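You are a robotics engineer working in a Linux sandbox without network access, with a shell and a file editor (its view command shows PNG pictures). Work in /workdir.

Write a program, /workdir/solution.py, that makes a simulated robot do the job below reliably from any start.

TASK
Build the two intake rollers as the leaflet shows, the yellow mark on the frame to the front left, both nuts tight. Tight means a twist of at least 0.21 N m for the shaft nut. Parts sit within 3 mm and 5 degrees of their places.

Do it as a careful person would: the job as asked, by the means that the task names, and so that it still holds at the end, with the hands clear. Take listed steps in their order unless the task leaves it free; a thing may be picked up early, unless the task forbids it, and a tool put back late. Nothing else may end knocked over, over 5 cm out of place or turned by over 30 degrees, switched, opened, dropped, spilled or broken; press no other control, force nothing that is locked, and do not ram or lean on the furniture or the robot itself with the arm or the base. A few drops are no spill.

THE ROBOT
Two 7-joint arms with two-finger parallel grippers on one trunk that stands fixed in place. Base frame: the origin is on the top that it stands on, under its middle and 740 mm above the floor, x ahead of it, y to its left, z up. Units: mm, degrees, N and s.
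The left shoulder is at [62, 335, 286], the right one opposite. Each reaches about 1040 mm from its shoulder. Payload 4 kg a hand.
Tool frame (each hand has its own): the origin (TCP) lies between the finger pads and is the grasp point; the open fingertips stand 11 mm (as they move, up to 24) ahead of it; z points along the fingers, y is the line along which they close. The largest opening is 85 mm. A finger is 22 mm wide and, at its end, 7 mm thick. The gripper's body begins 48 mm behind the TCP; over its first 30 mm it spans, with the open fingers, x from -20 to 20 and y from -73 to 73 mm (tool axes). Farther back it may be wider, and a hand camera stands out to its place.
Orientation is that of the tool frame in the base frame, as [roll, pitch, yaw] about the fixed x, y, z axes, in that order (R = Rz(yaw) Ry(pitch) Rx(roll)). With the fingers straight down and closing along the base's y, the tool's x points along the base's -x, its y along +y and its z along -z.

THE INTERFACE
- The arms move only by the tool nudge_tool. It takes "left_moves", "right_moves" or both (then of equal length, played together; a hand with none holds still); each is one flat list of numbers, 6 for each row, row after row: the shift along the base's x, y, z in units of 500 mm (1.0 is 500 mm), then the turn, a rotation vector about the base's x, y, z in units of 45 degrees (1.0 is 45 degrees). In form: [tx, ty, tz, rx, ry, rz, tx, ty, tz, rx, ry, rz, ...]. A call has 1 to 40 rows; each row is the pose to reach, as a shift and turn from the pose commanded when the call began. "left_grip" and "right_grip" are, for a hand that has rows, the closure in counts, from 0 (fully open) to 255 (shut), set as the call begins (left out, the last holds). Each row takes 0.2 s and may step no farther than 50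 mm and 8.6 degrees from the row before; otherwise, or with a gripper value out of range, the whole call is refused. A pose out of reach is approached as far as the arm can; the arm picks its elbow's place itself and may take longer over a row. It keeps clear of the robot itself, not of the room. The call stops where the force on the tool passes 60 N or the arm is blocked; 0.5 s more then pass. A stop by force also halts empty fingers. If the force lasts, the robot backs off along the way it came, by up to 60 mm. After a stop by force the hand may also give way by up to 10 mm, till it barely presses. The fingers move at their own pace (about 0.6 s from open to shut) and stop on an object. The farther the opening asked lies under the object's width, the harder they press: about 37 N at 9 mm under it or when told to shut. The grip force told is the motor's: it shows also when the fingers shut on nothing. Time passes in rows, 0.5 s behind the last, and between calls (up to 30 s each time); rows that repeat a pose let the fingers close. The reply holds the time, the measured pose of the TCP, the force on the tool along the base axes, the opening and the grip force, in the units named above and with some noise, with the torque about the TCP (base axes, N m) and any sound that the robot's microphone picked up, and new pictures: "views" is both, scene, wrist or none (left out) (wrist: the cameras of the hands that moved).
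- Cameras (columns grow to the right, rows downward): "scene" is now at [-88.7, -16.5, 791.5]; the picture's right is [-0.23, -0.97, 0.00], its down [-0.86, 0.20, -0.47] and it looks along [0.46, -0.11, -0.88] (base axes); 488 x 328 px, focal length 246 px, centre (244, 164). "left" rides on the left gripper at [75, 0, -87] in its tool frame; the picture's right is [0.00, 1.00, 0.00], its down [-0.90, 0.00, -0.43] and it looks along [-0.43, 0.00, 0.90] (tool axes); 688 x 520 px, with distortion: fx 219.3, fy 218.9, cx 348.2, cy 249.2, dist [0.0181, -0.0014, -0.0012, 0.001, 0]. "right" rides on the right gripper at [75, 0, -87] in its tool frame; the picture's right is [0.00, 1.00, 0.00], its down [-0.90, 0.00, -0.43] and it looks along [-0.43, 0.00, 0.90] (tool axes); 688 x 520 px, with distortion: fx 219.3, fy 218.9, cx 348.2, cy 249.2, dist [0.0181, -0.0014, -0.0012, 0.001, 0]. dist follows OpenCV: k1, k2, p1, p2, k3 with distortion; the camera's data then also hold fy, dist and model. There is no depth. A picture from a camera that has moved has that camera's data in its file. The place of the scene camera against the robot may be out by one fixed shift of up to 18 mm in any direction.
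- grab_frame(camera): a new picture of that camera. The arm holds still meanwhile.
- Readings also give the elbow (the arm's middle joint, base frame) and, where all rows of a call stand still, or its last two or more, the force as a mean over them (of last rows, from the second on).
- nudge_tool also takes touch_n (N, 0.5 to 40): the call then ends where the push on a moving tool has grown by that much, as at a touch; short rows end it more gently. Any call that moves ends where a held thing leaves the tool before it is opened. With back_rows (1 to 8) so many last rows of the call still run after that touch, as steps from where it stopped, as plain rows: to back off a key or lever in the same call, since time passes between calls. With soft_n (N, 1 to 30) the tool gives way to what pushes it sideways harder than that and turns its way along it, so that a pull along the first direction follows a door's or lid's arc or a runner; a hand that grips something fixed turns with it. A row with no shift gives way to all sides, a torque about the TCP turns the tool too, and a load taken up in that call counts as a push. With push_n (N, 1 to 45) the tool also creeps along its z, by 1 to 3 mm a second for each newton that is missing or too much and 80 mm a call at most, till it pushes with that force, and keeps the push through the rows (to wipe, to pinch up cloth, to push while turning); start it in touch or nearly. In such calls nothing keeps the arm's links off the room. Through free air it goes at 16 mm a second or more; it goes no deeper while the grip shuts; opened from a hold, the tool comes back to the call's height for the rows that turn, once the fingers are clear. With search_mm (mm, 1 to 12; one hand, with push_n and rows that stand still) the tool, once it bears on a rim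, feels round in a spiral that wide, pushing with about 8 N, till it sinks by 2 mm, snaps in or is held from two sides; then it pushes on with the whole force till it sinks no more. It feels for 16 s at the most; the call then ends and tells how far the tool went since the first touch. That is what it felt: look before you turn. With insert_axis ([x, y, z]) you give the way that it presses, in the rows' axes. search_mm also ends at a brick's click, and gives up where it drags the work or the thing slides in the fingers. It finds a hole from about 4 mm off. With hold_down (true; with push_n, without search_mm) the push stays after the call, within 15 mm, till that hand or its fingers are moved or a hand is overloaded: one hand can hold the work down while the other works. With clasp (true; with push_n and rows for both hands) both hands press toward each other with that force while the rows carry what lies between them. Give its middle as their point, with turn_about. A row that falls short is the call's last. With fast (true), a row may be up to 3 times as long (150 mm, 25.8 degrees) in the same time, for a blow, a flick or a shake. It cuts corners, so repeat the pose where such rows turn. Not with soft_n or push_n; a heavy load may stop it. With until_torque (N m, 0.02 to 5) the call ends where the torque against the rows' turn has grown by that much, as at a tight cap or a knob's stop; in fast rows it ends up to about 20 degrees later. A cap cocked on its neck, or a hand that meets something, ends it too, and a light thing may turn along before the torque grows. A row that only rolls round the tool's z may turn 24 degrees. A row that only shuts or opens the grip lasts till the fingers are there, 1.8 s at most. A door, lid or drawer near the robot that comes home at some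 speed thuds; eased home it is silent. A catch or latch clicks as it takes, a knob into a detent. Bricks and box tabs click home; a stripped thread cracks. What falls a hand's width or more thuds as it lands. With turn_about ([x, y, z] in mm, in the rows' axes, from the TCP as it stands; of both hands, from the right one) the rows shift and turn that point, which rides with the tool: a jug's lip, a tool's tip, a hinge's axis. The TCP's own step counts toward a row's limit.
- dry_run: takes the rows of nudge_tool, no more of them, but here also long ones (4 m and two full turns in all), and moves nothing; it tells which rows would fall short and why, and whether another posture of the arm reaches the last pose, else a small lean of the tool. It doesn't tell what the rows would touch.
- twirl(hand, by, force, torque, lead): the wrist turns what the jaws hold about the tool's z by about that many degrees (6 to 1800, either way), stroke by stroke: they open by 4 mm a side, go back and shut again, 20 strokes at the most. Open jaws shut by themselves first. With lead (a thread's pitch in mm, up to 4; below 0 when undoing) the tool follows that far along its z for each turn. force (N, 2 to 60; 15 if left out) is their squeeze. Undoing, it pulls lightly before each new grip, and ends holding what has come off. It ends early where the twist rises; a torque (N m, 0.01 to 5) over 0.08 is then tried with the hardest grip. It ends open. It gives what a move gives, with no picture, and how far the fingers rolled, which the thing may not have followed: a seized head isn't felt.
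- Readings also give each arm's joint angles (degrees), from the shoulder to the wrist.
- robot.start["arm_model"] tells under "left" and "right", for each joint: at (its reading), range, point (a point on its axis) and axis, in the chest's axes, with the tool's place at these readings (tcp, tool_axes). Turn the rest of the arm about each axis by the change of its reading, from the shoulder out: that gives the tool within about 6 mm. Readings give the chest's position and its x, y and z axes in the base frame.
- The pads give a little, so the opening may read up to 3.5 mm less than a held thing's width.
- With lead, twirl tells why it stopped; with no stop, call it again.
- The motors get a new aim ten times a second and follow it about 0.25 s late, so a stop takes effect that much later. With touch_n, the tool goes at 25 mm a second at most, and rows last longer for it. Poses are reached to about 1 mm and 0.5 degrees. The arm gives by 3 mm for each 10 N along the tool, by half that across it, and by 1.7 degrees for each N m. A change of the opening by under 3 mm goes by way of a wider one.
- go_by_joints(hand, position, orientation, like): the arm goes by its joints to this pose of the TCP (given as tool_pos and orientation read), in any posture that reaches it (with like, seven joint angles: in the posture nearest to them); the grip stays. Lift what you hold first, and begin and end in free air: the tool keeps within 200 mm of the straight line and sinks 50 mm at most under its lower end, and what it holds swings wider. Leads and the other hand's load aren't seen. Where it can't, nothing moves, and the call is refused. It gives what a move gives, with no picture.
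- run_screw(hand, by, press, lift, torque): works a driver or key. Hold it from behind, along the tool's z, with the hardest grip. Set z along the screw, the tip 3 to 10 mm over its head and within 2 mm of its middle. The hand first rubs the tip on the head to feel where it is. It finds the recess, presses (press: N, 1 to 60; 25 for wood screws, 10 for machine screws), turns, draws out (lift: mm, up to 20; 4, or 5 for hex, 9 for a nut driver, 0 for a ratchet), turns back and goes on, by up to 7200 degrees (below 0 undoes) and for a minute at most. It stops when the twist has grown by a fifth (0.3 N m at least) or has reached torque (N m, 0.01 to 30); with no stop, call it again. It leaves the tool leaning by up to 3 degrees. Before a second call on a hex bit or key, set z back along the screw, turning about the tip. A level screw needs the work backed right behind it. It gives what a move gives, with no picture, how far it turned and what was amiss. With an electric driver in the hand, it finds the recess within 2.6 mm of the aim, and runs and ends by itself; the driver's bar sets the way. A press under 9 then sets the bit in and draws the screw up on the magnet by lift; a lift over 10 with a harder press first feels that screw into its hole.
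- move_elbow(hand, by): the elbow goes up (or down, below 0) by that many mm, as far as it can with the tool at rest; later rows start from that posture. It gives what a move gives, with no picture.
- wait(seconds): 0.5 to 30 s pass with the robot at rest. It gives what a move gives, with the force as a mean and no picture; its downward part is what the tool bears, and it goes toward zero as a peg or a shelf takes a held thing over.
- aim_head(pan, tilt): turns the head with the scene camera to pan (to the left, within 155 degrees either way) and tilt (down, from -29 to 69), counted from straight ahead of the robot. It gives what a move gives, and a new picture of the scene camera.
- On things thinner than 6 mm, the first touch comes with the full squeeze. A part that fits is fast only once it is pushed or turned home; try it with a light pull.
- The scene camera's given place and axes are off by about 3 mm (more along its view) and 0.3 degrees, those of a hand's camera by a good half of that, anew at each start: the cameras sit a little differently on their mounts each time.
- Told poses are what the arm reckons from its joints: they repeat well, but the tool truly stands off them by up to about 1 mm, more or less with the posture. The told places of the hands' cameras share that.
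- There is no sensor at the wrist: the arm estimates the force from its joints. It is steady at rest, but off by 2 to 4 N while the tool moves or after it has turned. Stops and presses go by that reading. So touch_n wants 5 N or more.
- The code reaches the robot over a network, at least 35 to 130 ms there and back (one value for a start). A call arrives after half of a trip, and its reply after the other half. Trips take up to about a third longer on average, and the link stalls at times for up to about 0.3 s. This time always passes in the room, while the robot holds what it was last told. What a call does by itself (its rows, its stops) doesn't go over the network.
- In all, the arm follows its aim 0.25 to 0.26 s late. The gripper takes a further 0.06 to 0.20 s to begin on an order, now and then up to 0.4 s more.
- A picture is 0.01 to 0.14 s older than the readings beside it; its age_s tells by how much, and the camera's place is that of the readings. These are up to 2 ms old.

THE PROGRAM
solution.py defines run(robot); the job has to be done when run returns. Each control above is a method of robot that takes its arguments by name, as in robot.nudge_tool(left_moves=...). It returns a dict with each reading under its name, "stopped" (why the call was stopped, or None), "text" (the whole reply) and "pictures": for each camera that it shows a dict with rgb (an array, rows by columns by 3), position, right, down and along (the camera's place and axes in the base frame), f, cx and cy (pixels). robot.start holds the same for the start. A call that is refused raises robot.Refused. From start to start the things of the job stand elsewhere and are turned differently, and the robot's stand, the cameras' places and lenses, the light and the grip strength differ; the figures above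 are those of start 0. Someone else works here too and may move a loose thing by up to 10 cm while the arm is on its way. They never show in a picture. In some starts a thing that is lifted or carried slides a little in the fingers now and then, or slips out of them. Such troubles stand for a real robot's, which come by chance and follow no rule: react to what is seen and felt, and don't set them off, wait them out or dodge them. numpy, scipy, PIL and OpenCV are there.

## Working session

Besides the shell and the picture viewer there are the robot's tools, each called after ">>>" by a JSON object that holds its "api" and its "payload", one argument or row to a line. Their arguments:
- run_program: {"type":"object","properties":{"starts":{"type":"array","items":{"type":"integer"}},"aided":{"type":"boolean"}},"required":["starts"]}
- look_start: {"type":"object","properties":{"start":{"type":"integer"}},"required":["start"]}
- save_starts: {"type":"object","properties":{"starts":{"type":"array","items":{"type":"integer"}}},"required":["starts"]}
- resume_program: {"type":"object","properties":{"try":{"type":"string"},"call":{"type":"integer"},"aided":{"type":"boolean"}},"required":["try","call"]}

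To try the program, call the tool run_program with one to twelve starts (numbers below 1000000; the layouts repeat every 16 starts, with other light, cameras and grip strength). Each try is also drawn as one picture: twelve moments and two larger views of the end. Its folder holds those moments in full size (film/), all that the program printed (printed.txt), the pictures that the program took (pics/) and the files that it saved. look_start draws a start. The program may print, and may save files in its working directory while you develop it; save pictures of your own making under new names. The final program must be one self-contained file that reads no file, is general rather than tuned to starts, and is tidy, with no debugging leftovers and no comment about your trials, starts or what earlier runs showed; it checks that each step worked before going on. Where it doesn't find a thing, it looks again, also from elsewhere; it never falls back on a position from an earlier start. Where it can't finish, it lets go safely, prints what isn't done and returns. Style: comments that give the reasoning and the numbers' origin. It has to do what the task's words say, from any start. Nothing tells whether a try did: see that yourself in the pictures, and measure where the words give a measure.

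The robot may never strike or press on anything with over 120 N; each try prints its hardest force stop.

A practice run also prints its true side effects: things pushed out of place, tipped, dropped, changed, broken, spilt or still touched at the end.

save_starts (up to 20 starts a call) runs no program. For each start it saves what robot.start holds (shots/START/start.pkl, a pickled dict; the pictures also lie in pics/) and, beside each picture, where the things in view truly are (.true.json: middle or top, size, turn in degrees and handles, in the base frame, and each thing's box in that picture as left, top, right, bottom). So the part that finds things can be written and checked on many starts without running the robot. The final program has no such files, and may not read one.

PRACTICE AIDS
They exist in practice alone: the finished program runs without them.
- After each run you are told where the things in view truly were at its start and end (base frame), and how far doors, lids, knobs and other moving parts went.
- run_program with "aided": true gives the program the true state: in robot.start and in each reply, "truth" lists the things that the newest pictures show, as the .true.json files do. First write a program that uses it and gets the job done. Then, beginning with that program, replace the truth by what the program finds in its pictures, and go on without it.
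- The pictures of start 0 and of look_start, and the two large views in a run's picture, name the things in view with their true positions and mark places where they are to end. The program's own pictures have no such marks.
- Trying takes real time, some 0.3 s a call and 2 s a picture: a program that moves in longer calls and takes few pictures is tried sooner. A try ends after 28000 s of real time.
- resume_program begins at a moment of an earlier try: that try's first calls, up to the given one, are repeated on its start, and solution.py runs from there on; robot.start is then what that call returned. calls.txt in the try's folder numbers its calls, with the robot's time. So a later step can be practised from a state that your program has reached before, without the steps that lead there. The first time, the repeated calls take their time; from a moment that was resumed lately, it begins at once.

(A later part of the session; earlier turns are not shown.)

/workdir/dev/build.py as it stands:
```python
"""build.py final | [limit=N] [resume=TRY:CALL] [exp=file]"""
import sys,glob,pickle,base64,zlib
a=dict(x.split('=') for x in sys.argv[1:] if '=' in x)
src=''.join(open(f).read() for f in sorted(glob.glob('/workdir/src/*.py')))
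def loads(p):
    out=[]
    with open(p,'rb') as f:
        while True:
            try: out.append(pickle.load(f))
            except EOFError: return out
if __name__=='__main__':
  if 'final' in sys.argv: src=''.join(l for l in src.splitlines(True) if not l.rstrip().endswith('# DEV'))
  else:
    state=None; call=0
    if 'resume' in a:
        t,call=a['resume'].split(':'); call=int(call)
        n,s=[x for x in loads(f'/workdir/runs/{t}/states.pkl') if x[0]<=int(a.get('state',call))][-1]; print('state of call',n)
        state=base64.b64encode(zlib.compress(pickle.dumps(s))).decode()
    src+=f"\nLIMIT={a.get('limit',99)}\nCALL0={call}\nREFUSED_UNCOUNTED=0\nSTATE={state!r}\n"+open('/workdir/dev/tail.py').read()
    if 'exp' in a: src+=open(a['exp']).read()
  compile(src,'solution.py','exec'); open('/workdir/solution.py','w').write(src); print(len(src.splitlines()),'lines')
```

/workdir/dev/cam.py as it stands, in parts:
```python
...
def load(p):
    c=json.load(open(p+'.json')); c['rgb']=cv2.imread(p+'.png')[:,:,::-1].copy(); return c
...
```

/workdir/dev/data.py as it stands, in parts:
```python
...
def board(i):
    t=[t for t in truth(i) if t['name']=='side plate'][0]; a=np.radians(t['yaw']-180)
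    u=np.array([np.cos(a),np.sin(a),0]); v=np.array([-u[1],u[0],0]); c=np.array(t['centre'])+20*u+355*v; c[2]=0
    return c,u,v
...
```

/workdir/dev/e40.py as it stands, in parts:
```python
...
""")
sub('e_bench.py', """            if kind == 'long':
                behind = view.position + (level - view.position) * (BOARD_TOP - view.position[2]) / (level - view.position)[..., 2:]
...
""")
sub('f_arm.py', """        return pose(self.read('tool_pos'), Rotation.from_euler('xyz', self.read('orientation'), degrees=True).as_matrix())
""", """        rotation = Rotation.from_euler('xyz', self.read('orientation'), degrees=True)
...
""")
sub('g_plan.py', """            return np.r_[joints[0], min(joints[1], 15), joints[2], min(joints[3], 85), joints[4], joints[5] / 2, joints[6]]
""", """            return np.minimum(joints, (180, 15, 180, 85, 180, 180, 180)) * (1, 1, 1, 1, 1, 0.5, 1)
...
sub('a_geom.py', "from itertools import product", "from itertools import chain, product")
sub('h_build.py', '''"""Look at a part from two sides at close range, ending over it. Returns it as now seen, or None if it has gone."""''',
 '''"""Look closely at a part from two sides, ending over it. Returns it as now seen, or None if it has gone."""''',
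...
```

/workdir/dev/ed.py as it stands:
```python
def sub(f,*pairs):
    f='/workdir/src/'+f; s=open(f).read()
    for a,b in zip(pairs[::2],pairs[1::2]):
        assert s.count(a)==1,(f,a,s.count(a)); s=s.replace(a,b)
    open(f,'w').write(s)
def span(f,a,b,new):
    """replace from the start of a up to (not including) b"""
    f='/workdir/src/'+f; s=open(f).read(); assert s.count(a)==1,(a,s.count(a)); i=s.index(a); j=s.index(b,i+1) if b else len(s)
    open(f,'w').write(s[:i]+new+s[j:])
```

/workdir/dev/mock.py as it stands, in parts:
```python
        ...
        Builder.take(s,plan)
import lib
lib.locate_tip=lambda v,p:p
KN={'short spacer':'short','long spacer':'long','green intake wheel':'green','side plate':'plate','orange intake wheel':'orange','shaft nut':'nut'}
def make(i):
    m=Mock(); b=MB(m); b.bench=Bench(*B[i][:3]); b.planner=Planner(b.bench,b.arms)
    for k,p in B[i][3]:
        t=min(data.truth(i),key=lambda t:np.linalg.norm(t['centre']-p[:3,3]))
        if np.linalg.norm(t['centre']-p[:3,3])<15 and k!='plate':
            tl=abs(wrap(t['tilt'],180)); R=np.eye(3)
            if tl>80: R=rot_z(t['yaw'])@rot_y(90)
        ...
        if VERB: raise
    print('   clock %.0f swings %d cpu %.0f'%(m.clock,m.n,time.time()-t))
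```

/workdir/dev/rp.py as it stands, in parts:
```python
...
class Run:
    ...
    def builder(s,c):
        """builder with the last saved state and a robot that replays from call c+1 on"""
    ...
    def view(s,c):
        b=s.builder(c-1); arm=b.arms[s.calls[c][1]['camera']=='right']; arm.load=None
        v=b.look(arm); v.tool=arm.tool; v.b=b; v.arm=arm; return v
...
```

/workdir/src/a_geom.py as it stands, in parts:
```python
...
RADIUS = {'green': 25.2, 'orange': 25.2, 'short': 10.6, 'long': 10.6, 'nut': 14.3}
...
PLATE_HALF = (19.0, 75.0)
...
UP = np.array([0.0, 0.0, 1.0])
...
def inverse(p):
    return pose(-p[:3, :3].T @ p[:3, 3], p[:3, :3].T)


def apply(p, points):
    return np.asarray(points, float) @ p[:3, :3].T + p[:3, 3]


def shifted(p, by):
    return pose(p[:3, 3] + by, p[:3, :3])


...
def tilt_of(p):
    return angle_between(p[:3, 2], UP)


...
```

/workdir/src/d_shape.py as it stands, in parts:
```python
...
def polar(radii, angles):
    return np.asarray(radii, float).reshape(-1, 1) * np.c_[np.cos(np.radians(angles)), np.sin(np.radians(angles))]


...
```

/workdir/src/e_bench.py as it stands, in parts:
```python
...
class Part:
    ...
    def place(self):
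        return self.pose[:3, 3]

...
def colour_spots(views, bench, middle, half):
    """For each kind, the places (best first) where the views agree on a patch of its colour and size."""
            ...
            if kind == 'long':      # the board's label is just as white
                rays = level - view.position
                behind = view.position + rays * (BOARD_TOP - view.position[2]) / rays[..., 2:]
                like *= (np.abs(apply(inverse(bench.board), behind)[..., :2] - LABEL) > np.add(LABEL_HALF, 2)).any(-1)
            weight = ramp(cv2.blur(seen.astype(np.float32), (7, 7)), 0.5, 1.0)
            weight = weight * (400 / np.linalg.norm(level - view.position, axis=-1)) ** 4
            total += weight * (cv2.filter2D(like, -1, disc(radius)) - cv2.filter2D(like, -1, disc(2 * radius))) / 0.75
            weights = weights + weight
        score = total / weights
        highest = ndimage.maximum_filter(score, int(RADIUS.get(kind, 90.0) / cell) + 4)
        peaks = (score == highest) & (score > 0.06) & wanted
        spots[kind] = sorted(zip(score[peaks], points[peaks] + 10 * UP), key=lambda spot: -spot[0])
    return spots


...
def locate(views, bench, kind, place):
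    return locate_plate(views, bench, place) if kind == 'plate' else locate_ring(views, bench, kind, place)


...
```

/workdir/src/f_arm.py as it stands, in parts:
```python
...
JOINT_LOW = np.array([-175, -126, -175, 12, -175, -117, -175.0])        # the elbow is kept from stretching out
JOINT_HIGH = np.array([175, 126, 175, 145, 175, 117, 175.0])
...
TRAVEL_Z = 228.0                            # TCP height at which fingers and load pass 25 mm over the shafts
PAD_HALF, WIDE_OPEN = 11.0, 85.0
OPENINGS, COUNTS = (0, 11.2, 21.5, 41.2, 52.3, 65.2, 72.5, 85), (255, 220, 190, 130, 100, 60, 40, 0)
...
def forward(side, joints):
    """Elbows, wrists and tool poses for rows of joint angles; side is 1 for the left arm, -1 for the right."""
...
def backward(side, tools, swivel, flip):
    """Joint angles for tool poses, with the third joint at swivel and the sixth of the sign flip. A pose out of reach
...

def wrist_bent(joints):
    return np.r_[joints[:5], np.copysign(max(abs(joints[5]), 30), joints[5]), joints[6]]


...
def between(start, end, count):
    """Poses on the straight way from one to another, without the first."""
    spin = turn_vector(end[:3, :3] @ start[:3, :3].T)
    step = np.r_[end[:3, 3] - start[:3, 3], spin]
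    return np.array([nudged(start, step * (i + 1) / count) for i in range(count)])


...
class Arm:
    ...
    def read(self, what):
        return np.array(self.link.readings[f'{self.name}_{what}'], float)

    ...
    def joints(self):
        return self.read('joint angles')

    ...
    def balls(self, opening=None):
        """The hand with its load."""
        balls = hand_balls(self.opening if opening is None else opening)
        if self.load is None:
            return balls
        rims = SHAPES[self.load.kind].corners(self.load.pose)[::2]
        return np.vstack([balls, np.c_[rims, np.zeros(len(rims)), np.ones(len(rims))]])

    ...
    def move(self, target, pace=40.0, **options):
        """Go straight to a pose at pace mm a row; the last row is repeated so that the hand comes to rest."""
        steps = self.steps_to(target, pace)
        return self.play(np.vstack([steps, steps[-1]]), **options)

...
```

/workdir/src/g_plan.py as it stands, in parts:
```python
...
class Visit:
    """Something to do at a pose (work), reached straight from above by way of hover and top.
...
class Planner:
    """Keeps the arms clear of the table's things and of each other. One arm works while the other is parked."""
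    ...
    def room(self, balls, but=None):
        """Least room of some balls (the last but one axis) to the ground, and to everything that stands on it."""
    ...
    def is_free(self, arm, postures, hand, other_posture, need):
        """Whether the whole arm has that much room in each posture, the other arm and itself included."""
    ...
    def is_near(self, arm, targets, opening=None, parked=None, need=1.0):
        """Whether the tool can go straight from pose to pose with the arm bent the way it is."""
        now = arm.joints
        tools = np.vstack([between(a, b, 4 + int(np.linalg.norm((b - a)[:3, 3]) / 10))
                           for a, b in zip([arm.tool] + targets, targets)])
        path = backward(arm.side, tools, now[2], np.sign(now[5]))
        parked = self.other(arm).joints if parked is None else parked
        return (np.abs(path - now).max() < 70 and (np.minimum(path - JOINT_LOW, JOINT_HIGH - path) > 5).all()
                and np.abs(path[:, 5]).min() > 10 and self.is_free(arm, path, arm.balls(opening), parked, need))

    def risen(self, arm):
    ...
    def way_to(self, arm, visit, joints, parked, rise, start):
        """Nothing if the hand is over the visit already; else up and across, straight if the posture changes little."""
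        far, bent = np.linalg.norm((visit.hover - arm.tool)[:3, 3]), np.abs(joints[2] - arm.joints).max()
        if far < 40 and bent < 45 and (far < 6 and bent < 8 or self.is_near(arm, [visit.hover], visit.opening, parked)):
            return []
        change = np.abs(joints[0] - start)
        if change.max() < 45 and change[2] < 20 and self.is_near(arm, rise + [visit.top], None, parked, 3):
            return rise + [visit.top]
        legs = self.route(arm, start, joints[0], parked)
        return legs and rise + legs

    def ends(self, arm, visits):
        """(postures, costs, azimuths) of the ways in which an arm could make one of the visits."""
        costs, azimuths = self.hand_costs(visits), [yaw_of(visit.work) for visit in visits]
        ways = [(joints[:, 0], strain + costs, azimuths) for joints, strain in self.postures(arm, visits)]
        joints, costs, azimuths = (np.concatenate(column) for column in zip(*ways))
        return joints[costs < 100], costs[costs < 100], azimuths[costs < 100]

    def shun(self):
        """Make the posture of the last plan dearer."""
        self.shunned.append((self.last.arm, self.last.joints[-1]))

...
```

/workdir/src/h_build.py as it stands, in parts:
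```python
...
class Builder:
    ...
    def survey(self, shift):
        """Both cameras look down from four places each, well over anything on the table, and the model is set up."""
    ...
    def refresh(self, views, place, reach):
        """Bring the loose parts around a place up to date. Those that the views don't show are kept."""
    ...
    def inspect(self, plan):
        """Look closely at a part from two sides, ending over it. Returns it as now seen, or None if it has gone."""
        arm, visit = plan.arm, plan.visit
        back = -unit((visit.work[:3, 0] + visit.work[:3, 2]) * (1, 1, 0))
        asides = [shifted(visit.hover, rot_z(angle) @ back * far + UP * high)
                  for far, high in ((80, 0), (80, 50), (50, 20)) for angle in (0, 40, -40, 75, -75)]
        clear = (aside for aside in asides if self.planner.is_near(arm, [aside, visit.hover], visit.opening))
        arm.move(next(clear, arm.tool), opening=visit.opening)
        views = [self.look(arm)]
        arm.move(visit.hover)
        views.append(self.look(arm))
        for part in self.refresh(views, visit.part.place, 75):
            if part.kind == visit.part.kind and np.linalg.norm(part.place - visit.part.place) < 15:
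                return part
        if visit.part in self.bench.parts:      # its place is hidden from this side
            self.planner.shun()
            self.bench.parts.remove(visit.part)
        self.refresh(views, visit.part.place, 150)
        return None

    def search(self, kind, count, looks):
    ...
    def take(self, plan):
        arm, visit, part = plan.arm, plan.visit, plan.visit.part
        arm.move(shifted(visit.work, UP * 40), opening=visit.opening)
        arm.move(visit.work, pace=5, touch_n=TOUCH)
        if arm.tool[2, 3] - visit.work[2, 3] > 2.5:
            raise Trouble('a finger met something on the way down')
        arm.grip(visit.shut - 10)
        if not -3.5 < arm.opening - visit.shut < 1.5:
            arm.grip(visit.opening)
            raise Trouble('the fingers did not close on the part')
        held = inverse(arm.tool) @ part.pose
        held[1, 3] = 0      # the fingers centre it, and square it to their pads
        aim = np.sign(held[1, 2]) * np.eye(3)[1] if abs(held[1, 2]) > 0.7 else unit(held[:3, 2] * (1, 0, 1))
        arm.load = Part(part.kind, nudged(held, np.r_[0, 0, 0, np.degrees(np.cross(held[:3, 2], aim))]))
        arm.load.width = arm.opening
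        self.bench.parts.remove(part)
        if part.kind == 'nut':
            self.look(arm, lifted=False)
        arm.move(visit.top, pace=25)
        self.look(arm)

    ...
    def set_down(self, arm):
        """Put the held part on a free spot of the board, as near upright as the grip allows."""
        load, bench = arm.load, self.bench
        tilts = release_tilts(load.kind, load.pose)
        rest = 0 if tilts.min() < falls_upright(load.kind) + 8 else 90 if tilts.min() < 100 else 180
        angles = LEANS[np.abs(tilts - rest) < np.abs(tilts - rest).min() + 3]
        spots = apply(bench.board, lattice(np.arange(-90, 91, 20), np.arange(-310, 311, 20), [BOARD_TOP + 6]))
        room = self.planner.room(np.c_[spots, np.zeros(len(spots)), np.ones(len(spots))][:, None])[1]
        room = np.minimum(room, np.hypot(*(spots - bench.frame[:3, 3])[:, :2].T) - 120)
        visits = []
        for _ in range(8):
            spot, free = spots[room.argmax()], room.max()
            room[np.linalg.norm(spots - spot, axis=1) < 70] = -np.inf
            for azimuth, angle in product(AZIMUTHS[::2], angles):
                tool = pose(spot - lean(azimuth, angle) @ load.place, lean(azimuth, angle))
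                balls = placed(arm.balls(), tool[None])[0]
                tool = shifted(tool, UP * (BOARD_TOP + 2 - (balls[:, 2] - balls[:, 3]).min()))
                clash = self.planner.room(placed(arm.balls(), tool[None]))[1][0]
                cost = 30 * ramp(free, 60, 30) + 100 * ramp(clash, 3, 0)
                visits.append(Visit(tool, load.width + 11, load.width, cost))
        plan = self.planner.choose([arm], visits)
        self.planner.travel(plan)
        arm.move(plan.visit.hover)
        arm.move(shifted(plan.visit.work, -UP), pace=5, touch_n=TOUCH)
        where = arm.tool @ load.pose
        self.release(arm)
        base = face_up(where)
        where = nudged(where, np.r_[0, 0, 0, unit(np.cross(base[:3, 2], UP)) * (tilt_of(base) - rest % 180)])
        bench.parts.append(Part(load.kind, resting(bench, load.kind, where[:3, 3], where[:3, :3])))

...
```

View /workdir/dev/a.png

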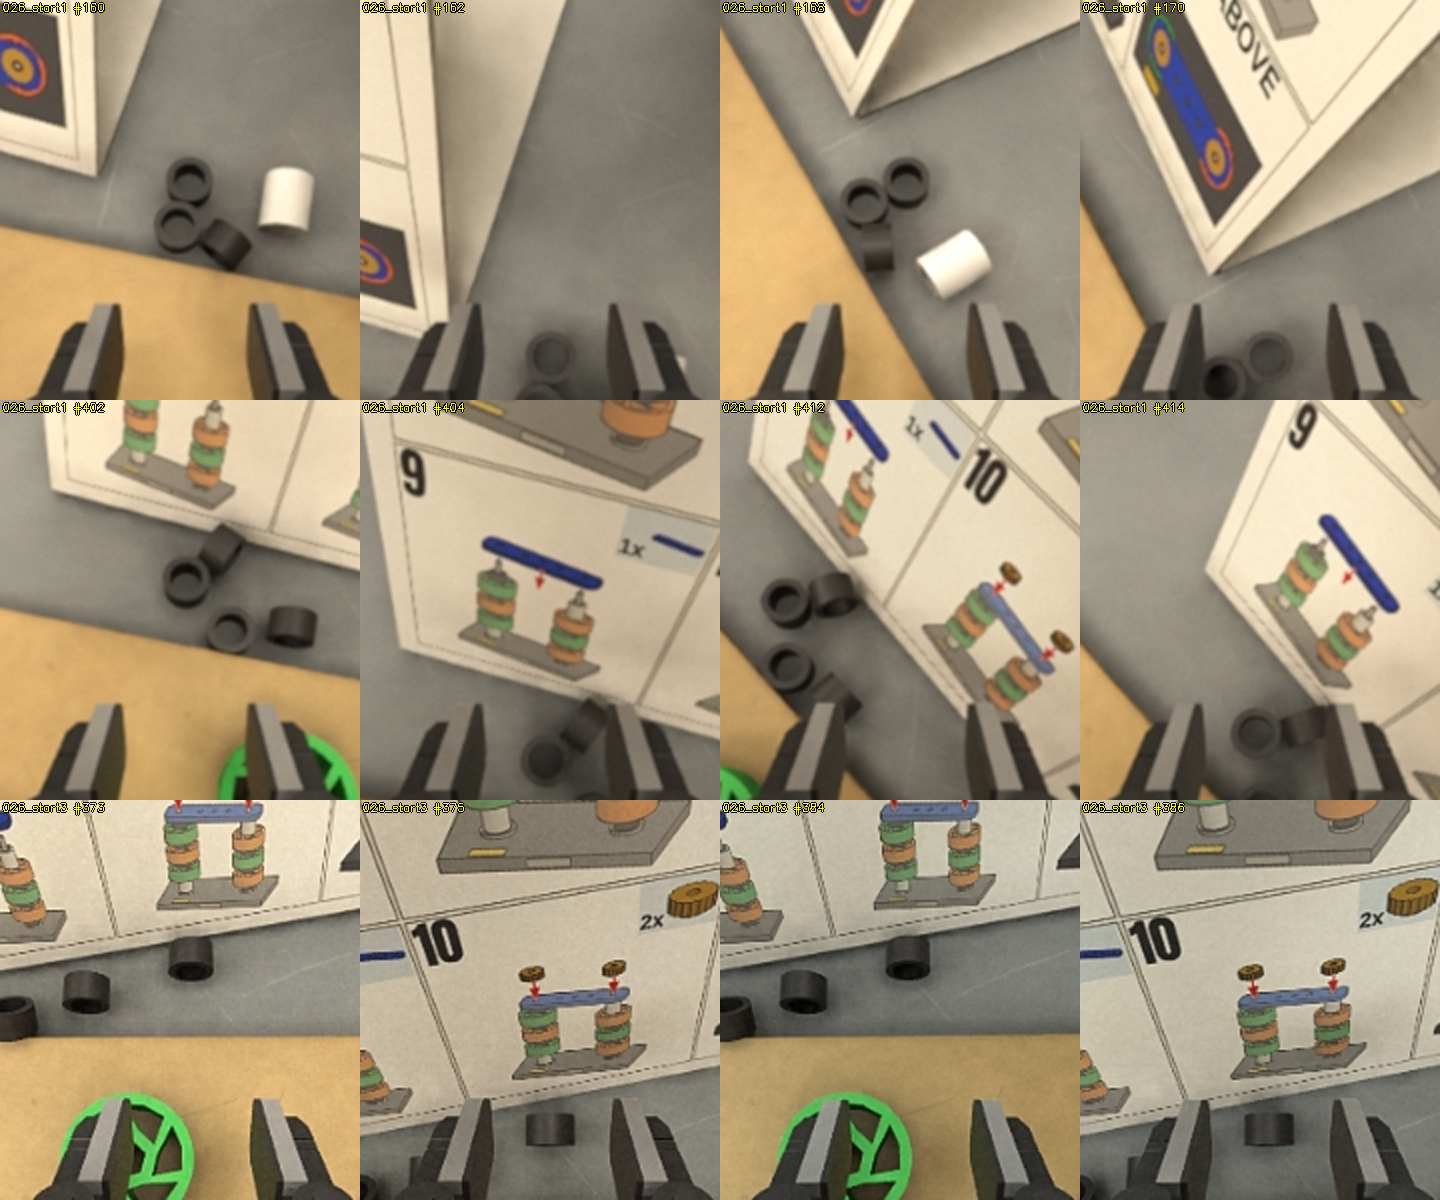

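```bash
cd /workdir; rm -rf src_025; cp -r src src_025; grep -n "def polar" -A4 src/*.py; cd dev; cat > e41.py <<'EOF'
from ed import *
sub('f_arm.py', """PAD_HALF, WIDE_OPEN""", """CARRY_Z = 100.0                             # the same for the loose parts
PAD_HALF, WIDE_OPEN""")
sub('g_plan.py', """        change = np.abs(joints[0] - start)
""", """        low = arm.load and arm.tool[2, 3] < CARRY_Z + 40 and self.low_way(arm, visit.top, joints[0], parked)
        if low:
            return low
        change = np.abs(joints[0] - start)
""", """    def ends(self, arm, visits):
""", '''    def low_way(self, arm, top, goal, parked):
        """A part that falls from the travel height can bounce 200 mm, and the table ends just beyond the board. So it
        is carried straight and low, and raised as near its goal as there is room. None if nowhere."""
        here = arm.tool
        asides = np.vstack([(0, 0)] + [polar(radius, np.arange(0, 360, 20)) for radius in (90, 130, 180)])
        costs = np.linalg.norm(top[:2, 3] + asides - here[:2, 3], axis=1) + 2 * np.linalg.norm(asides, axis=1)
        for aside in asides[np.argsort(costs)]:
            high = shifted(top, (*aside, 0))
            low = shifted(high, UP * (CARRY_Z - top[2, 3]))
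            # Between stops 150 mm or 45 degrees apart, going by the joints strays by about 10 mm.
            count = 1 + int(max(np.linalg.norm((low - here)[:3, 3]) / 150, np.abs(goal - arm.joints).max() / 45))
            swivels = np.r_[np.linspace(arm.joints[2], goal[2], count + 1), goal[2], goal[2]]
            stops = np.vstack([backward(arm.side, tool[None], swivel, np.sign(goal[5]))
                               for tool, swivel in zip([here, *between(here, low, count), high, top], swivels)])
            if not within_range(stops[1:]) or np.abs(np.diff(stops, axis=0)).max() > 70:
                continue
            path = np.vstack([np.linspace(a, b, 12) for a, b in zip(stops, stops[1:])])
            gone = np.linalg.norm(forward(arm.side, path)[2][:, :3, 3] - here[:3, 3], axis=1)
            # The hand may start in a tight corner, so the room it asks for grows as it goes.
            if all(self.is_free(arm, path[gone >= far], arm.balls() + (0, 0, 0, far / 3, 0), parked, 1)
                   for far in np.minimum((42, 9), gone.max())):
                return [*stops[1:-2], high, top]
        return None

    def ends(self, arm, visits):
''', """        return (np.abs(path - now).max() < 70 and (np.minimum(path - JOINT_LOW, JOINT_HIGH - path) > 5).all()
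                and np.abs(path[:, 5]).min() > 10 and self.is_free(arm, path, arm.balls(opening), parked, need))
""", """        return (np.abs(path - now).max() < 70 and within_range(path)
                and self.is_free(arm, path, arm.balls(opening), parked, need))
""")
sub('f_arm.py', """def wrist_bent(joints):
""", '''def within_range(path):
    """Whether rows of joint angles keep off the joints' ends, and off a straight wrist."""
    return (np.minimum(path - JOINT_LOW, JOINT_HIGH - path) > 5).all() and np.abs(path[:, 5]).min() > 10


def wrist_bent(joints):
''')
sub('h_build.py', "        arm.move(visit.top, pace=25)\n", "        arm.move(visit.hover, pace=20)\n",
 "visits.append(Visit(tool, load.width + 11, load.width, cost))", "visits.append(Visit(tool, load.width + 11, load.width, cost, top=0))",
"""        for part in self.refresh(views, visit.part.place, 75):
            if part.kind == visit.part.kind and np.linalg.norm(part.place - visit.part.place) < 15:
                return part
        if visit.part in self.bench.parts:      # its place is hidden from this side
            self.planner.shun()
            self.bench.parts.remove(visit.part)
        self.refresh(views, visit.part.place, 150)
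        return None
""", """        hidden = False
        for reach in (75, 150):
            for part in self.refresh(views, visit.part.place, reach):
                if part.kind == visit.part.kind and np.linalg.norm(part.place - visit.part.place) < 15:
                    return part
            if visit.part in self.bench.parts:      # kept, as its place is not all in sight from this side
                self.bench.parts.remove(visit.part)
                hidden = True
        if hidden:
            self.planner.shun()
        return None
""")
EOF
python3 e41.py; cat lib.py | head -20; cat mk.sh
```

```text
src/d_shape.py:5:def polar(radii, angles):
src/d_shape.py-6-    return np.asarray(radii, float).reshape(-1, 1) * np.c_[np.cos(np.radians(angles)), np.sin(np.radians(angles))]
src/d_shape.py-7-
src/d_shape.py-8-
src/d_shape.py-9-class Shape:
import sys,glob,os,json,time,pickle
sys.path.insert(0,'/workdir/dev')
for f in sorted(glob.glob('/workdir/src/*.py')): exec(compile(open(f).read(),f,'exec'))
import data, cam
def log(*a): pass
def checkpoint(b): pass
np.set_printoptions(precision=2,suppress=True,linewidth=200)
def sviews(i):
    out=[]
    for p in data.survey(i):
        if p['name'][:3]=='001': continue
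        v=View(p,opening=None if 'scene' in p['name'] else 85); v.name=p['name']; out.append(v)
    return out
def crop(v,centre,half,sc,outl=(),raw=False):
    c=np.round(centre).astype(int)
    M=np.array([[sc,0,sc*(half-c[0])],[0,sc,sc*(half-c[1])]],float)
    im=cv2.warpAffine(np.clip(v.rgb*(1 if raw else v.gain),0,255).astype(np.uint8),M,(int(2*half*sc),)*2,flags=cv2.INTER_CUBIC)
    for px,col in outl:
        for p in px: cv2.circle(im,tuple(np.round((p*sc+M[:,2])*4).astype(int)),3,col,-1,cv2.LINE_AA,2)
    return im
#!/bin/bash
cd /workdir/dev; export OMP_NUM_THREADS=1 OPENBLAS_NUM_THREADS=1
python3 mock.py "range(0,8)" > /tmp/m0 2>&1 & python3 mock.py "range(8,16)" > /tmp/m1 2>&1; wait; cat /tmp/m0 /tmp/m1 | sed 's/\. / /g; s/\.\]/]/g; s/  */ /g'
```

```bash
cd /workdir/dev; python3 - <<'EOF'
s=open('mock.py').read()
s=s.replace("import lib\n","""import lib
_lw=Planner.low_way
def lw(s,arm,top,goal,parked):
    t=time.time(); w=_lw(s,arm,top,goal,parked); p=apply(inverse(s.bench.board),arm.tool[:3,3])
    if w is None: print('   NO LOW WAY',arm.load.kind,p.round(),arm.name,arm.joints.round(),goal.round(),'top',top[2,3].round(),'%.1fs'%(time.time()-t))
    else: LW.append((round(np.linalg.norm((w[-1]-w[-2])[:3,3])),len(w)-2))
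    return w
LW=[]; Planner.low_way=lw
""").replace("print('   clock %.0f","print('  ',*['%d/%d'%x for x in LW]); LW.clear(); print('   clock %.0f")
open('mock.py','w').write(s)
EOF
sed -i 's/"range(0,8)"/"[0,1,3,4,5,6,7]"/' mk.sh; ./mk.sh | grep -v take
```

```text
start 0
 130/3 90/1 90/1 90/1 180/3 130/3 90/2 90/1 90/2 130/2 130/2 130/2 0/1 180/2 90/3 90/1 130/2 180/2 90/2
 clock 1050 swings 70 cpu 47
start 1
 90/1 90/1 90/1 90/2 90/1 130/2 130/2 90/3 90/2 90/2 90/2 90/2 130/2 90/4 90/1 130/2 180/2 90/2
 clock 1005 swings 59 cpu 43
start 3
 130/1 130/1 90/1 130/1 90/1 90/1 180/1 90/3 180/3 90/2 90/2 90/4 130/1 130/2 130/2 180/2 90/2
 clock 965 swings 55 cpu 40
start 4
 NO LOW WAY short [ -56 -209 100] right [-14 43 -35 114 -14 51 131] [ 50 57 -0 58 31 54 102] top 104.0 0.4s
 180/2 130/1 90/2 130/1 180/2 90/1 180/3 130/3 130/1 90/1 130/3 90/2 0/2 130/2 180/3 130/2 180/2 90/2
 clock 1039 swings 68 cpu 45
start 5
 90/1 90/2 130/1 180/1 130/2 90/1 180/3 130/1 180/3 130/2 90/2 90/1 90/2 130/2 130/2 130/3 90/2
 clock 959 swings 52 cpu 39
start 6
 90/1 90/1 90/1 90/1 90/2 90/1 90/3 90/2 180/2 180/2 90/1 180/3 130/1 90/1 130/2 180/2 90/2
 clock 957 swings 50 cpu 34
start 7
 130/1 130/1 90/1 90/1 90/1 90/1 90/2 90/2 90/3 130/2 90/2 90/2 130/3 90/2 130/2 180/2 90/2
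 clock 956 swings 50 cpu 34
start 8
 90/1 90/1 180/2 90/2 90/1 90/2 180/1 90/2 90/1 90/2 130/2 90/1 130/1 90/2 130/2 180/2 90/2
 clock 943 swings 44 cpu 44
start 9
 NO LOW WAY short [ -12 -196 101] left [70 48 0 78 25 61 66] [-17 66 0 68 -54 86 138] top 95.0 0.5s
 90/1 90/1 90/1 90/1 90/1 90/3 90/1 90/2 180/2 130/3 90/1 90/2 0/2 130/2 90/1 130/2 180/2 90/2
 clock 1020 swings 60 cpu 47
start 10
 90/2 130/1 90/1 90/1 90/1 90/1 90/1 90/1 130/3 180/2 90/2 130/1 130/3 130/2 130/2 180/2 90/2
 clock 982 swings 57 cpu 40
start 11
 90/2 130/1 90/1 90/1 90/1 90/2 90/1 90/1 130/2 90/1 130/2 90/1 0/2 0/5 180/1 130/2 130/2 180/2 90/2
 clock 1004 swings 55 cpu 43
start 12
 NO LOW WAY short [ -9 -196 101] left [69 53 0 65 19 75 50] [ -8 65 0 70 -61 79 136] top 95.0 0.4s
 90/1 130/2 90/1 90/1 90/1 90/1 90/1 90/2 130/2 180/4 90/1 130/2 90/2 0/2 180/1 90/1 130/2 130/3 90/2
 clock 1037 swings 61 cpu 42
start 13
 90/1 130/1 90/1 130/2 90/1 130/2 90/1 90/1 130/3 130/1 90/3 90/2 90/3 130/1 130/2 180/2 90/2
 clock 988 swings 63 cpu 35
start 14
 NO LOW WAY short [-126 424 89] right [72 66 -0 39 23 71 96] [-69 57 -35 119 -38 46 148] top 95.0 0.2s
 90/1 90/1 180/2 130/1 90/2 90/1 90/1 130/2 90/1 130/2 130/1 90/1 90/1 130/2 130/2 180/2 90/2
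 clock 991 swings 53 cpu 34
start 15
 130/2 90/1 90/1 90/2 90/2 90/3 130/2 180/1 180/2 130/1 130/2 130/2 130/1 130/3 130/2 180/2 90/2
 clock 952 swings 49 cpu 33
```

```bash
cd /workdir/dev; cat t5.py; cat rp.py | head -50; cp B.pkl B_025.pkl; (export OMP_NUM_THREADS=1 OPENBLAS_NUM_THREADS=1; time python3 t5.py "range(16)" > /tmp/t5_old.txt 2>&1); cut -c1-200 /tmp/t5_old.txt | tail -60
```

```text
from lib import *
W=pickle.load(open('W.pkl','rb'))
KN={'short spacer':'short','long spacer':'long','green intake wheel':'green','side plate':'plate','orange intake wheel':'orange','shaft nut':'nut'}
def cviews(i):
    out=[]
    for h in ('left','right'):
        ps=[p for p in data.survey(i) if h in p['name'] and p['name'][:3]!='001']
        s=pickle.load(open(f'/workdir/shots/{i}/start.pkl','rb'))
        T=pose(s[h+'_tool_pos'],Rotation.from_euler('xyz',s[h+'_orientation'],degrees=True).as_matrix())
        off=mount_offset(ps[1:]+[s['pictures'][h]],T)
        for p in ps: v=View(p,off,85,h); v.name=p['name']; out.append(v)
    return out
if __name__=='__main__':
  ims=[]; B={}
  for i in eval(sys.argv[1]):
    vs=cviews(i); b=find_board(vs)
    for v in vs: balance(v,b,np.ones(3))
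    bench=Bench(b,find_frame(vs,b),W[i][2])
    for v in vs:
        bench.cover(v)
        for y in (-330,330): v.cover(post_points(52,0,400,(60,y)))
    t=time.time(); ps=find_parts(vs,bench); t=time.time()-t; used=set(); B[i]=(b,bench.frame,bench.leaflet,[(p.kind,p.pose) for p in ps])
    print(i,'%.1fs'%t,len(ps),[(p.kind,round(float(p.score),2)) for p in ps if p.score<0.68],end=' '); E=[]
    def show(p,place,txt):
        for v in nearest_views(vs,place,2):
            ims.append(label(crop(v,v.project(place),20,4,[(v.project(apply(p.pose,SHAPES[p.kind].outline(v,p.pose)[::2,:3])),(255,0,0))] if p else []),txt))
    for tr in data.truth(i):
        k=KN[tr['name']]; c=np.array(tr['centre']); p=min([p for p in ps if p.kind==k],key=lambda p:np.linalg.norm(p.place-c),default=None)
        e=np.linalg.norm(p.place-c) if p else 99
        if e>15: print('\n   MISS',k,c,tr['tilt'],end=''); show(None,c,f'{i} miss {k}'); continue
        used.add(id(p)); E.append(e)
        if e>5 or abs(abs(wrap(tilt_of(p.pose),180))-abs(wrap(tr['tilt'],180)))>8: print('\n   OFF',k,c,p.place-c,tr['tilt'],round(tilt_of(p.pose)),round(p.score,2),end=''); show(p,c,f'{i} {k} {tr["tilt"]}')
    print(' med err %.1f'%np.median(E))
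    for p in ps:
        if id(p) not in used and p.kind!='nut': print('   FALSE',p.kind,p.place,round(p.score,2)); show(p,p.place,f'{i} false {p.kind}')
  if ims: sheet(ims[:64],8)
  if len(B)==16: pickle.dump(B,open('B.pkl','wb'))
"""recorded runs: R=Run('012_start1'); R.view(call); R.builder(call)"""
from lib import *
import lib
from build import loads
class Run:
    def __init__(s,name):
        s.name=name; s.dir=f'/workdir/runs/{name}'; rs=loads(s.dir+'/replies.pkl')
        s.c0=int([l for l in open(s.dir+'/solution.py') if l.startswith('CALL0=')][0][6:])
        s.calls={s.c0+i:r for i,r in enumerate(rs)}
        n=sum(r[0]=='grab_frame' for r in rs)
        files=sorted(glob.glob(s.dir+'/pics/*.png'),key=lambda f:int(os.path.basename(f).split('_')[0]))[-n:]
        s.files=dict(zip([c for c,r in s.calls.items() if r[0]=='grab_frame'],files))
        s.states=loads(s.dir+'/states.pkl') if os.path.exists(s.dir+'/states.pkl') else []
    def pic(s,c): return cam.load(s.files[c][:-4])
    def reply(s,c):
        r=s.calls[c][2]
        if isinstance(r,str): return r
        r=dict(r)
        if c in s.files: r['pictures']={s.calls[c][1]['camera']:s.pic(c)}
        return r
    def readings(s,c):
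        out={}
        for i in range(s.c0,c+1):
            if not isinstance(s.calls[i][2],str): out.update(s.calls[i][2])
        return out
    def builder(s,c):
        """builder with the last saved state and a robot that replays from call c+1 on"""
        class Robot:
            class Refused(Exception): pass
            start=s.readings(c); n=c
            def __getattr__(r,name):
                def f(**k):
                    r.n+=1
                    if r.n not in s.calls or s.calls[r.n][0]!=name: raise SystemExit(f'replay diverged at {r.n}')
                    x=s.reply(r.n)
                    if isinstance(x,str): raise r.Refused(x)
                    return x
                return f
        b=Builder(Robot()); st=[x[1] for x in s.states if x[0]<=c]
        if st:
            st=pickle.loads(pickle.dumps(st[-1]))
            def un(d):
                if d is None: return None
                p=Part(d['kind'],d['pose']); vars(p).update(d); return p
            b.bench=Bench(None,None,None); vars(b.bench).update(st['bench']); b.bench.parts=[un(p) for p in st['parts']]; b.planner=Planner(b.bench,b.arms)
            for a,(o,g,l) in zip(b.arms,st['arms']): a.offset,a.gain,a.load=o,g,un(l)
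        return b
    def view(s,c):
        b=s.builder(c-1); arm=b.arms[s.calls[c][1]['camera']=='right']; arm.load=None
        v=b.look(arm); v.tool=arm.tool; v.b=b; v.arm=arm; return v
0 5.5s 17 [('short', 0.64)]  med err 2.2
1 5.6s 17 []  med err 1.8
2 5.6s 17 []  med err 1.5
3 5.2s 17 []  med err 1.5
4 5.7s 17 []  med err 2.0
5 5.3s 17 [] 
   OFF short [800.  83.  18.] [-1.8   5.4   0.35] 0 0 0.76 med err 2.2
6 5.6s 17 []  med err 1.4
7 6.0s 17 []  med err 1.3
8 6.0s 17 [('long', 0.67)]  med err 2.5
9 5.7s 17 []  med err 1.4
10 6.1s 17 []  med err 1.1
11 6.1s 17 []  med err 1.1
12 6.0s 17 []  med err 0.9
13 6.1s 17 [] 
   OFF short [355. 433.  12.] [-0.08  0.12  0.32] 41 55 0.8 med err 1.3
   FALSE short [685.48 121.26   6.35] 0.79
14 6.3s 17 []  med err 1.6
15 5.9s 17 []  med err 1.1
real	1m52.207s
user	1m50.051s
sys	0m2.371s
```

```bash
cd /workdir/dev; cat > t27.py <<'EOF'
from rp import *
for name,pairs in (('026_start1',[(160,162),(168,170),(402,404),(412,414)]),('026_start3',[(373,375),(384,386)])):
    R=Run(name); st=None
    for p in pairs:
        if not R.states:
            b=R.builder(0); b.survey((0,0,0))
            R.states=[(0,dict(bench={k:v for k,v in vars(b.bench).items() if k!='parts'},parts=[],arms=[(a.offset,a.gain,None) for a in b.arms]))]
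        vs=[R.view(c) for c in p]; b=vs[-1].b; b.bench.parts=[]
        t=time.time(); f=b.refresh(vs,vs[-1].tool[:3,3],75)
        print(name,p,'%.1f'%(time.time()-t),[(q.kind,q.place.round().tolist(),round(tilt_of(q.pose)),round(float(q.score),2)) for q in f])
EOF
python3 t27.py; cat > e42.py <<'EOF'
from ed import *
span('e_bench.py', "        score = total / weights\n", "    return spots\n", """        score, spots[kind] = total / weights * wanted, []
        while score.max() > 0.1:        # parts that touch make one patch, so each place rules out only its own part
            best = points.reshape(-1, 3)[score.argmax()]
            spots[kind].append((score.max(), best + 10 * UP))
            score[np.linalg.norm((points - best)[..., :2], axis=-1) < 1.7 * RADIUS.get(kind, PLATE_HALF[1])] = 0
""")
sub('g_plan.py', """        asides = np.vstack([(0, 0)] + [polar(radius, np.arange(0, 360, 20)) for radius in (90, 130, 180)])
""", """        around = [polar(radius, np.arange(0, 360, 20)) for radius in (90, 130, 180)]
        asides = np.vstack([(0, 0), (here - top)[:2, 3], *around])
""")
EOF
python3 e42.py; python3 t27.py; export OMP_NUM_THREADS=1 OPENBLAS_NUM_THREADS=1; python3 t5.py "range(8)" > /tmp/t5a.txt 2>&1 & python3 t5.py "range(8,16)" > /tmp/t5b.txt 2>&1; wait; cat /tmp/t5a.txt /tmp/t5b.txt
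```

```text
026_start1 (160, 162) 0.6 [('short', [355.0, 277.0, 11.0], 90, 0.71), ('short', [328.0, 256.0, 6.0], 0, 0.58), ('long', [330.0, 301.0, 11.0], 90, 0.82)]
026_start1 (168, 170) 0.5 [('short', [349.0, 256.0, 6.0], 0, 0.66), ('short', [327.0, 257.0, 6.0], 0, 0.65), ('long', [330.0, 302.0, 11.0], 90, 0.83)]
026_start1 (402, 404) 0.6 [('short', [349.0, -81.0, 11.0], 90, 0.86)]
026_start1 (412, 414) 0.5 []
026_start3 (373, 375) 0.5 [('green', [420.0, -74.0, 22.0], 0, 1.01), ('short', [344.0, -98.0, 11.0], 90, 0.79), ('short', [327.0, -49.0, 11.0], 90, 0.69)]
026_start3 (384, 386) 0.4 [('short', [345.0, -98.0, 11.0], 90, 0.86), ('short', [328.0, -50.0, 11.0], 90, 0.69)]
026_start1 (160, 162) 0.5 [('short', [355.0, 277.0, 11.0], 90, 0.71), ('short', [328.0, 256.0, 6.0], 0, 0.58), ('long', [330.0, 301.0, 11.0], 90, 0.82)]
026_start1 (168, 170) 0.4 [('short', [349.0, 256.0, 6.0], 0, 0.66), ('short', [327.0, 257.0, 6.0], 0, 0.65), ('long', [330.0, 302.0, 11.0], 90, 0.83)]
026_start1 (402, 404) 0.6 [('short', [349.0, -81.0, 11.0], 90, 0.86)]
026_start1 (412, 414) 0.6 []
026_start3 (373, 375) 0.5 [('green', [420.0, -74.0, 22.0], 0, 1.01), ('short', [344.0, -98.0, 11.0], 90, 0.79), ('short', [327.0, -49.0, 11.0], 90, 0.69)]
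026_start3 (384, 386) 0.5 [('green', [421.0, -74.0, 22.0], 0, 1.03), ('short', [345.0, -98.0, 11.0], 90, 0.86), ('short', [328.0, -50.0, 11.0], 90, 0.69), ('short', [363.0, -125.0, 22.0], 90, 0.65)]
0 5.9s 17 [('short', 0.64)]  med err 2.2
1 5.9s 17 []  med err 1.8
2 6.2s 17 []  med err 1.5
3 5.5s 17 []  med err 1.5
4 6.2s 17 []  med err 2.0
5 6.1s 17 [] 
   OFF short [800.  83.  18.] [-1.8   5.4   0.35] 0 0 0.76 med err 2.2
6 6.8s 17 []  med err 1.4
7 7.5s 17 []  med err 1.3
8 6.0s 17 [('long', 0.67)]  med err 2.5
9 5.7s 17 []  med err 1.4
10 6.1s 17 []  med err 1.1
11 6.3s 17 []  med err 1.1
12 6.0s 17 []  med err 0.9
13 6.5s 17 [] 
   OFF short [355. 433.  12.] [-0.08  0.12  0.32] 41 55 0.8 med err 1.3
   FALSE short [685.48 121.26   6.35] 0.79
14 7.1s 17 []  med err 1.6
15 7.1s 17 []  med err 1.1
```

```bash
cd /workdir/dev; cat >> t27.py <<'EOF'
        if len(sys.argv)>1:
            sp=colour_spots(vs,b.bench,apply(inverse(b.bench.board),vs[-1].tool[:3,3])[:2],(75,75))['short']
            for c,pl in sp[:6]:
                q=locate(vs,b.bench,'short',pl); print('     ',round(c,2),pl.round(),q.place.round(),round(tilt_of(q.pose)),round(q.score,2))
EOF
python3 t27.py v; sed -n 1,30p ../src/c_fixed.py
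```

```text
026_start1 (160, 162) 0.6 [('short', [355.0, 277.0, 11.0], 90, 0.71), ('short', [328.0, 256.0, 6.0], 0, 0.58), ('long', [330.0, 301.0, 11.0], 90, 0.82)]
      0.54 [327. 255.  10.] [328. 256.   6.] 0 0.58
      0.47 [354. 256.  10.] [350. 255.   6.] 0 0.33
      0.41 [360. 283.  12.] [355. 277.  11.] 90 0.78
      0.21 [342. 304.  10.] [347. 302.  12.] 71 0.38
026_start1 (168, 170) 0.5 [('short', [349.0, 256.0, 6.0], 0, 0.66), ('short', [327.0, 257.0, 6.0], 0, 0.65), ('long', [330.0, 302.0, 11.0], 90, 0.83)]
      0.47 [361. 288.  15.] [356. 283.   6.] 0 0.54
      0.43 [325. 258.  10.] [327. 257.   6.] 0 0.67
      0.41 [355. 258.  10.] [349. 256.   6.] 0 0.72
      0.14 [361. 198.  15.] [358. 203.  12.] 63 0.26
      0.11 [361. 333.  15.] [360. 339.  11.] 90 0.37
026_start1 (402, 404) 0.6 [('short', [349.0, -81.0, 11.0], 90, 0.86)]
      0.66 [350. -80.  10.] [349. -81.  11.] 90 0.86
      0.48 [ 332. -128.   10.] [ 336. -132.    6.] 0 0.46
      0.38 [ 359. -113.   12.] [ 356. -108.    6.] 0 0.54
      0.21 [362. -95.  15.] [355. -89.  12.] 42 0.22
      0.13 [ 365. -137.   17.] [ 359. -129.   12.] 61 0.2
026_start1 (412, 414) 0.7 []
      0.52 [ 359. -103.   12.] [ 356. -107.    6.] 0 0.33
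      0.41 [ 338. -130.   10.] [ 337. -131.    6.] 0 0.57
      0.37 [362. -85.  15.] [358. -90.  12.] 67 0.27
      0.27 [361. -43.  15.] [358. -42.  12.] 65 0.31
      0.23 [ 323. -118.   10.] [ 320. -118.   11.] 90 0.32
      0.22 [ 362. -184.   15.] [ 356. -179.   12.] 48 0.24
026_start3 (373, 375) 0.6 [('green', [420.0, -74.0, 22.0], 0, 1.01), ('short', [344.0, -98.0, 11.0], 90, 0.79), ('short', [327.0, -49.0, 11.0], 90, 0.69)]
      0.75 [342. -98.  10.] [344. -98.  11.] 90 0.79
      0.54 [ 360. -122.   15.] [ 356. -128.   12.] 47 0.54
      0.52 [327. -50.  10.] [327. -49.  11.] 90 0.69
      0.27 [411. -65.  22.] [412. -69.  23.] 90 0.34
      0.19 [360. -41.  15.] [351. -45.   6.] 0 0.14
      0.11 [363. -59.  17.] [356. -65.   6.] 0 0.0
026_start3 (384, 386) 0.6 [('green', [421.0, -74.0, 22.0], 0, 1.03), ('short', [345.0, -98.0, 11.0], 90, 0.86), ('short', [328.0, -50.0, 11.0], 90, 0.69), ('short', [363.0, -125.0, 22.0], 90, 0.65)]
      0.76 [346. -97.  10.] [345. -98.  11.] 90 0.86
      0.58 [328. -50.  10.] [328. -50.  11.] 90 0.69
      0.56 [ 364. -121.   20.] [ 363. -125.   22.] 90 0.65
      0.23 [415. -64.  22.] [407. -69.  18.] 0 0.19
      0.21 [361. -40.  17.] [357. -40.  12.] 67 0.15
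      0.13 [361. -61.  17.] [357. -59.  12.] 69 0.18
# ---------------------------------------------------------------------------------------------------------------------
# Finding the board, the frame and the leaflet
# ---------------------------------------------------------------------------------------------------------------------

WOOD_EDGE = np.array([0.8, 0.0, -0.5])      # the mix of R, G, B that falls from the board's top to all around it


def best_rectangle(values, xs, ys, half, rim, yaws):
    """Pose of the rectangle whose inside stands out most from its rim in a map of values."""
    cell = xs[1] - xs[0]
    span = np.arange(-int((np.hypot(*half) + rim) / cell), int((np.hypot(*half) + rim) / cell) + 1) * cell
    offsets = lattice(span, span, [0])
    best = (-np.inf, None)
    for yaw in yaws:
        outside = (np.abs(offsets @ rot_z(yaw))[:, :2] - half).max(1).reshape(len(span), -1)
        inner, outer = outside < 0, (outside >= 0) & (outside < rim)
        kernel = inner / inner.sum() - outer / outer.sum()
        score = cv2.filter2D(values.reshape(len(xs), -1), -1, kernel, borderType=cv2.BORDER_CONSTANT)
        i, j = np.unravel_index(score.argmax(), score.shape)
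        if score[i, j] > best[0]:
            best = (score[i, j], pose((xs[i], ys[j], 0), rot_z(yaw)))
    return best[1]


def facing(views, where, patch, measure):
    """Of a pose and its half turn, the one under which the patch shows more of a colour measure."""
    choices = [where, where @ pose(rotation=rot_z(180))]
    return max(choices, key=lambda p: mean_over(views, apply(p, patch), measure).mean())
```

```bash
cd /workdir/dev; cat > e43.py <<'EOF'
from ed import *
span('e_bench.py', "        score, spots[kind] = total / weights * wanted, []\n", "    return spots\n", """        score = total / weights
        highest = ndimage.maximum_filter(score, int(RADIUS.get(kind, 90.0) / cell) + 4)
        peaks = (score == highest) & (score > 0.06) & wanted
        spots[kind] = sorted(zip(score[peaks], points[peaks] + 10 * UP), key=lambda spot: -spot[0])
""")
EOF
python3 e43.py; cp B_025.pkl B.pkl; cd ..; diff src_025/e_bench.py src/e_bench.py; python3 dev/build.py limit=15; grep -n "LIMIT" dev/tail.py
```

```text
2167 lines
43:    if sum(len(s) for s in b.stacks) >= LIMIT: raise SystemError('limit')
```

```bash
cd /workdir; python3 dev/build.py
```

```text
2167 lines
```

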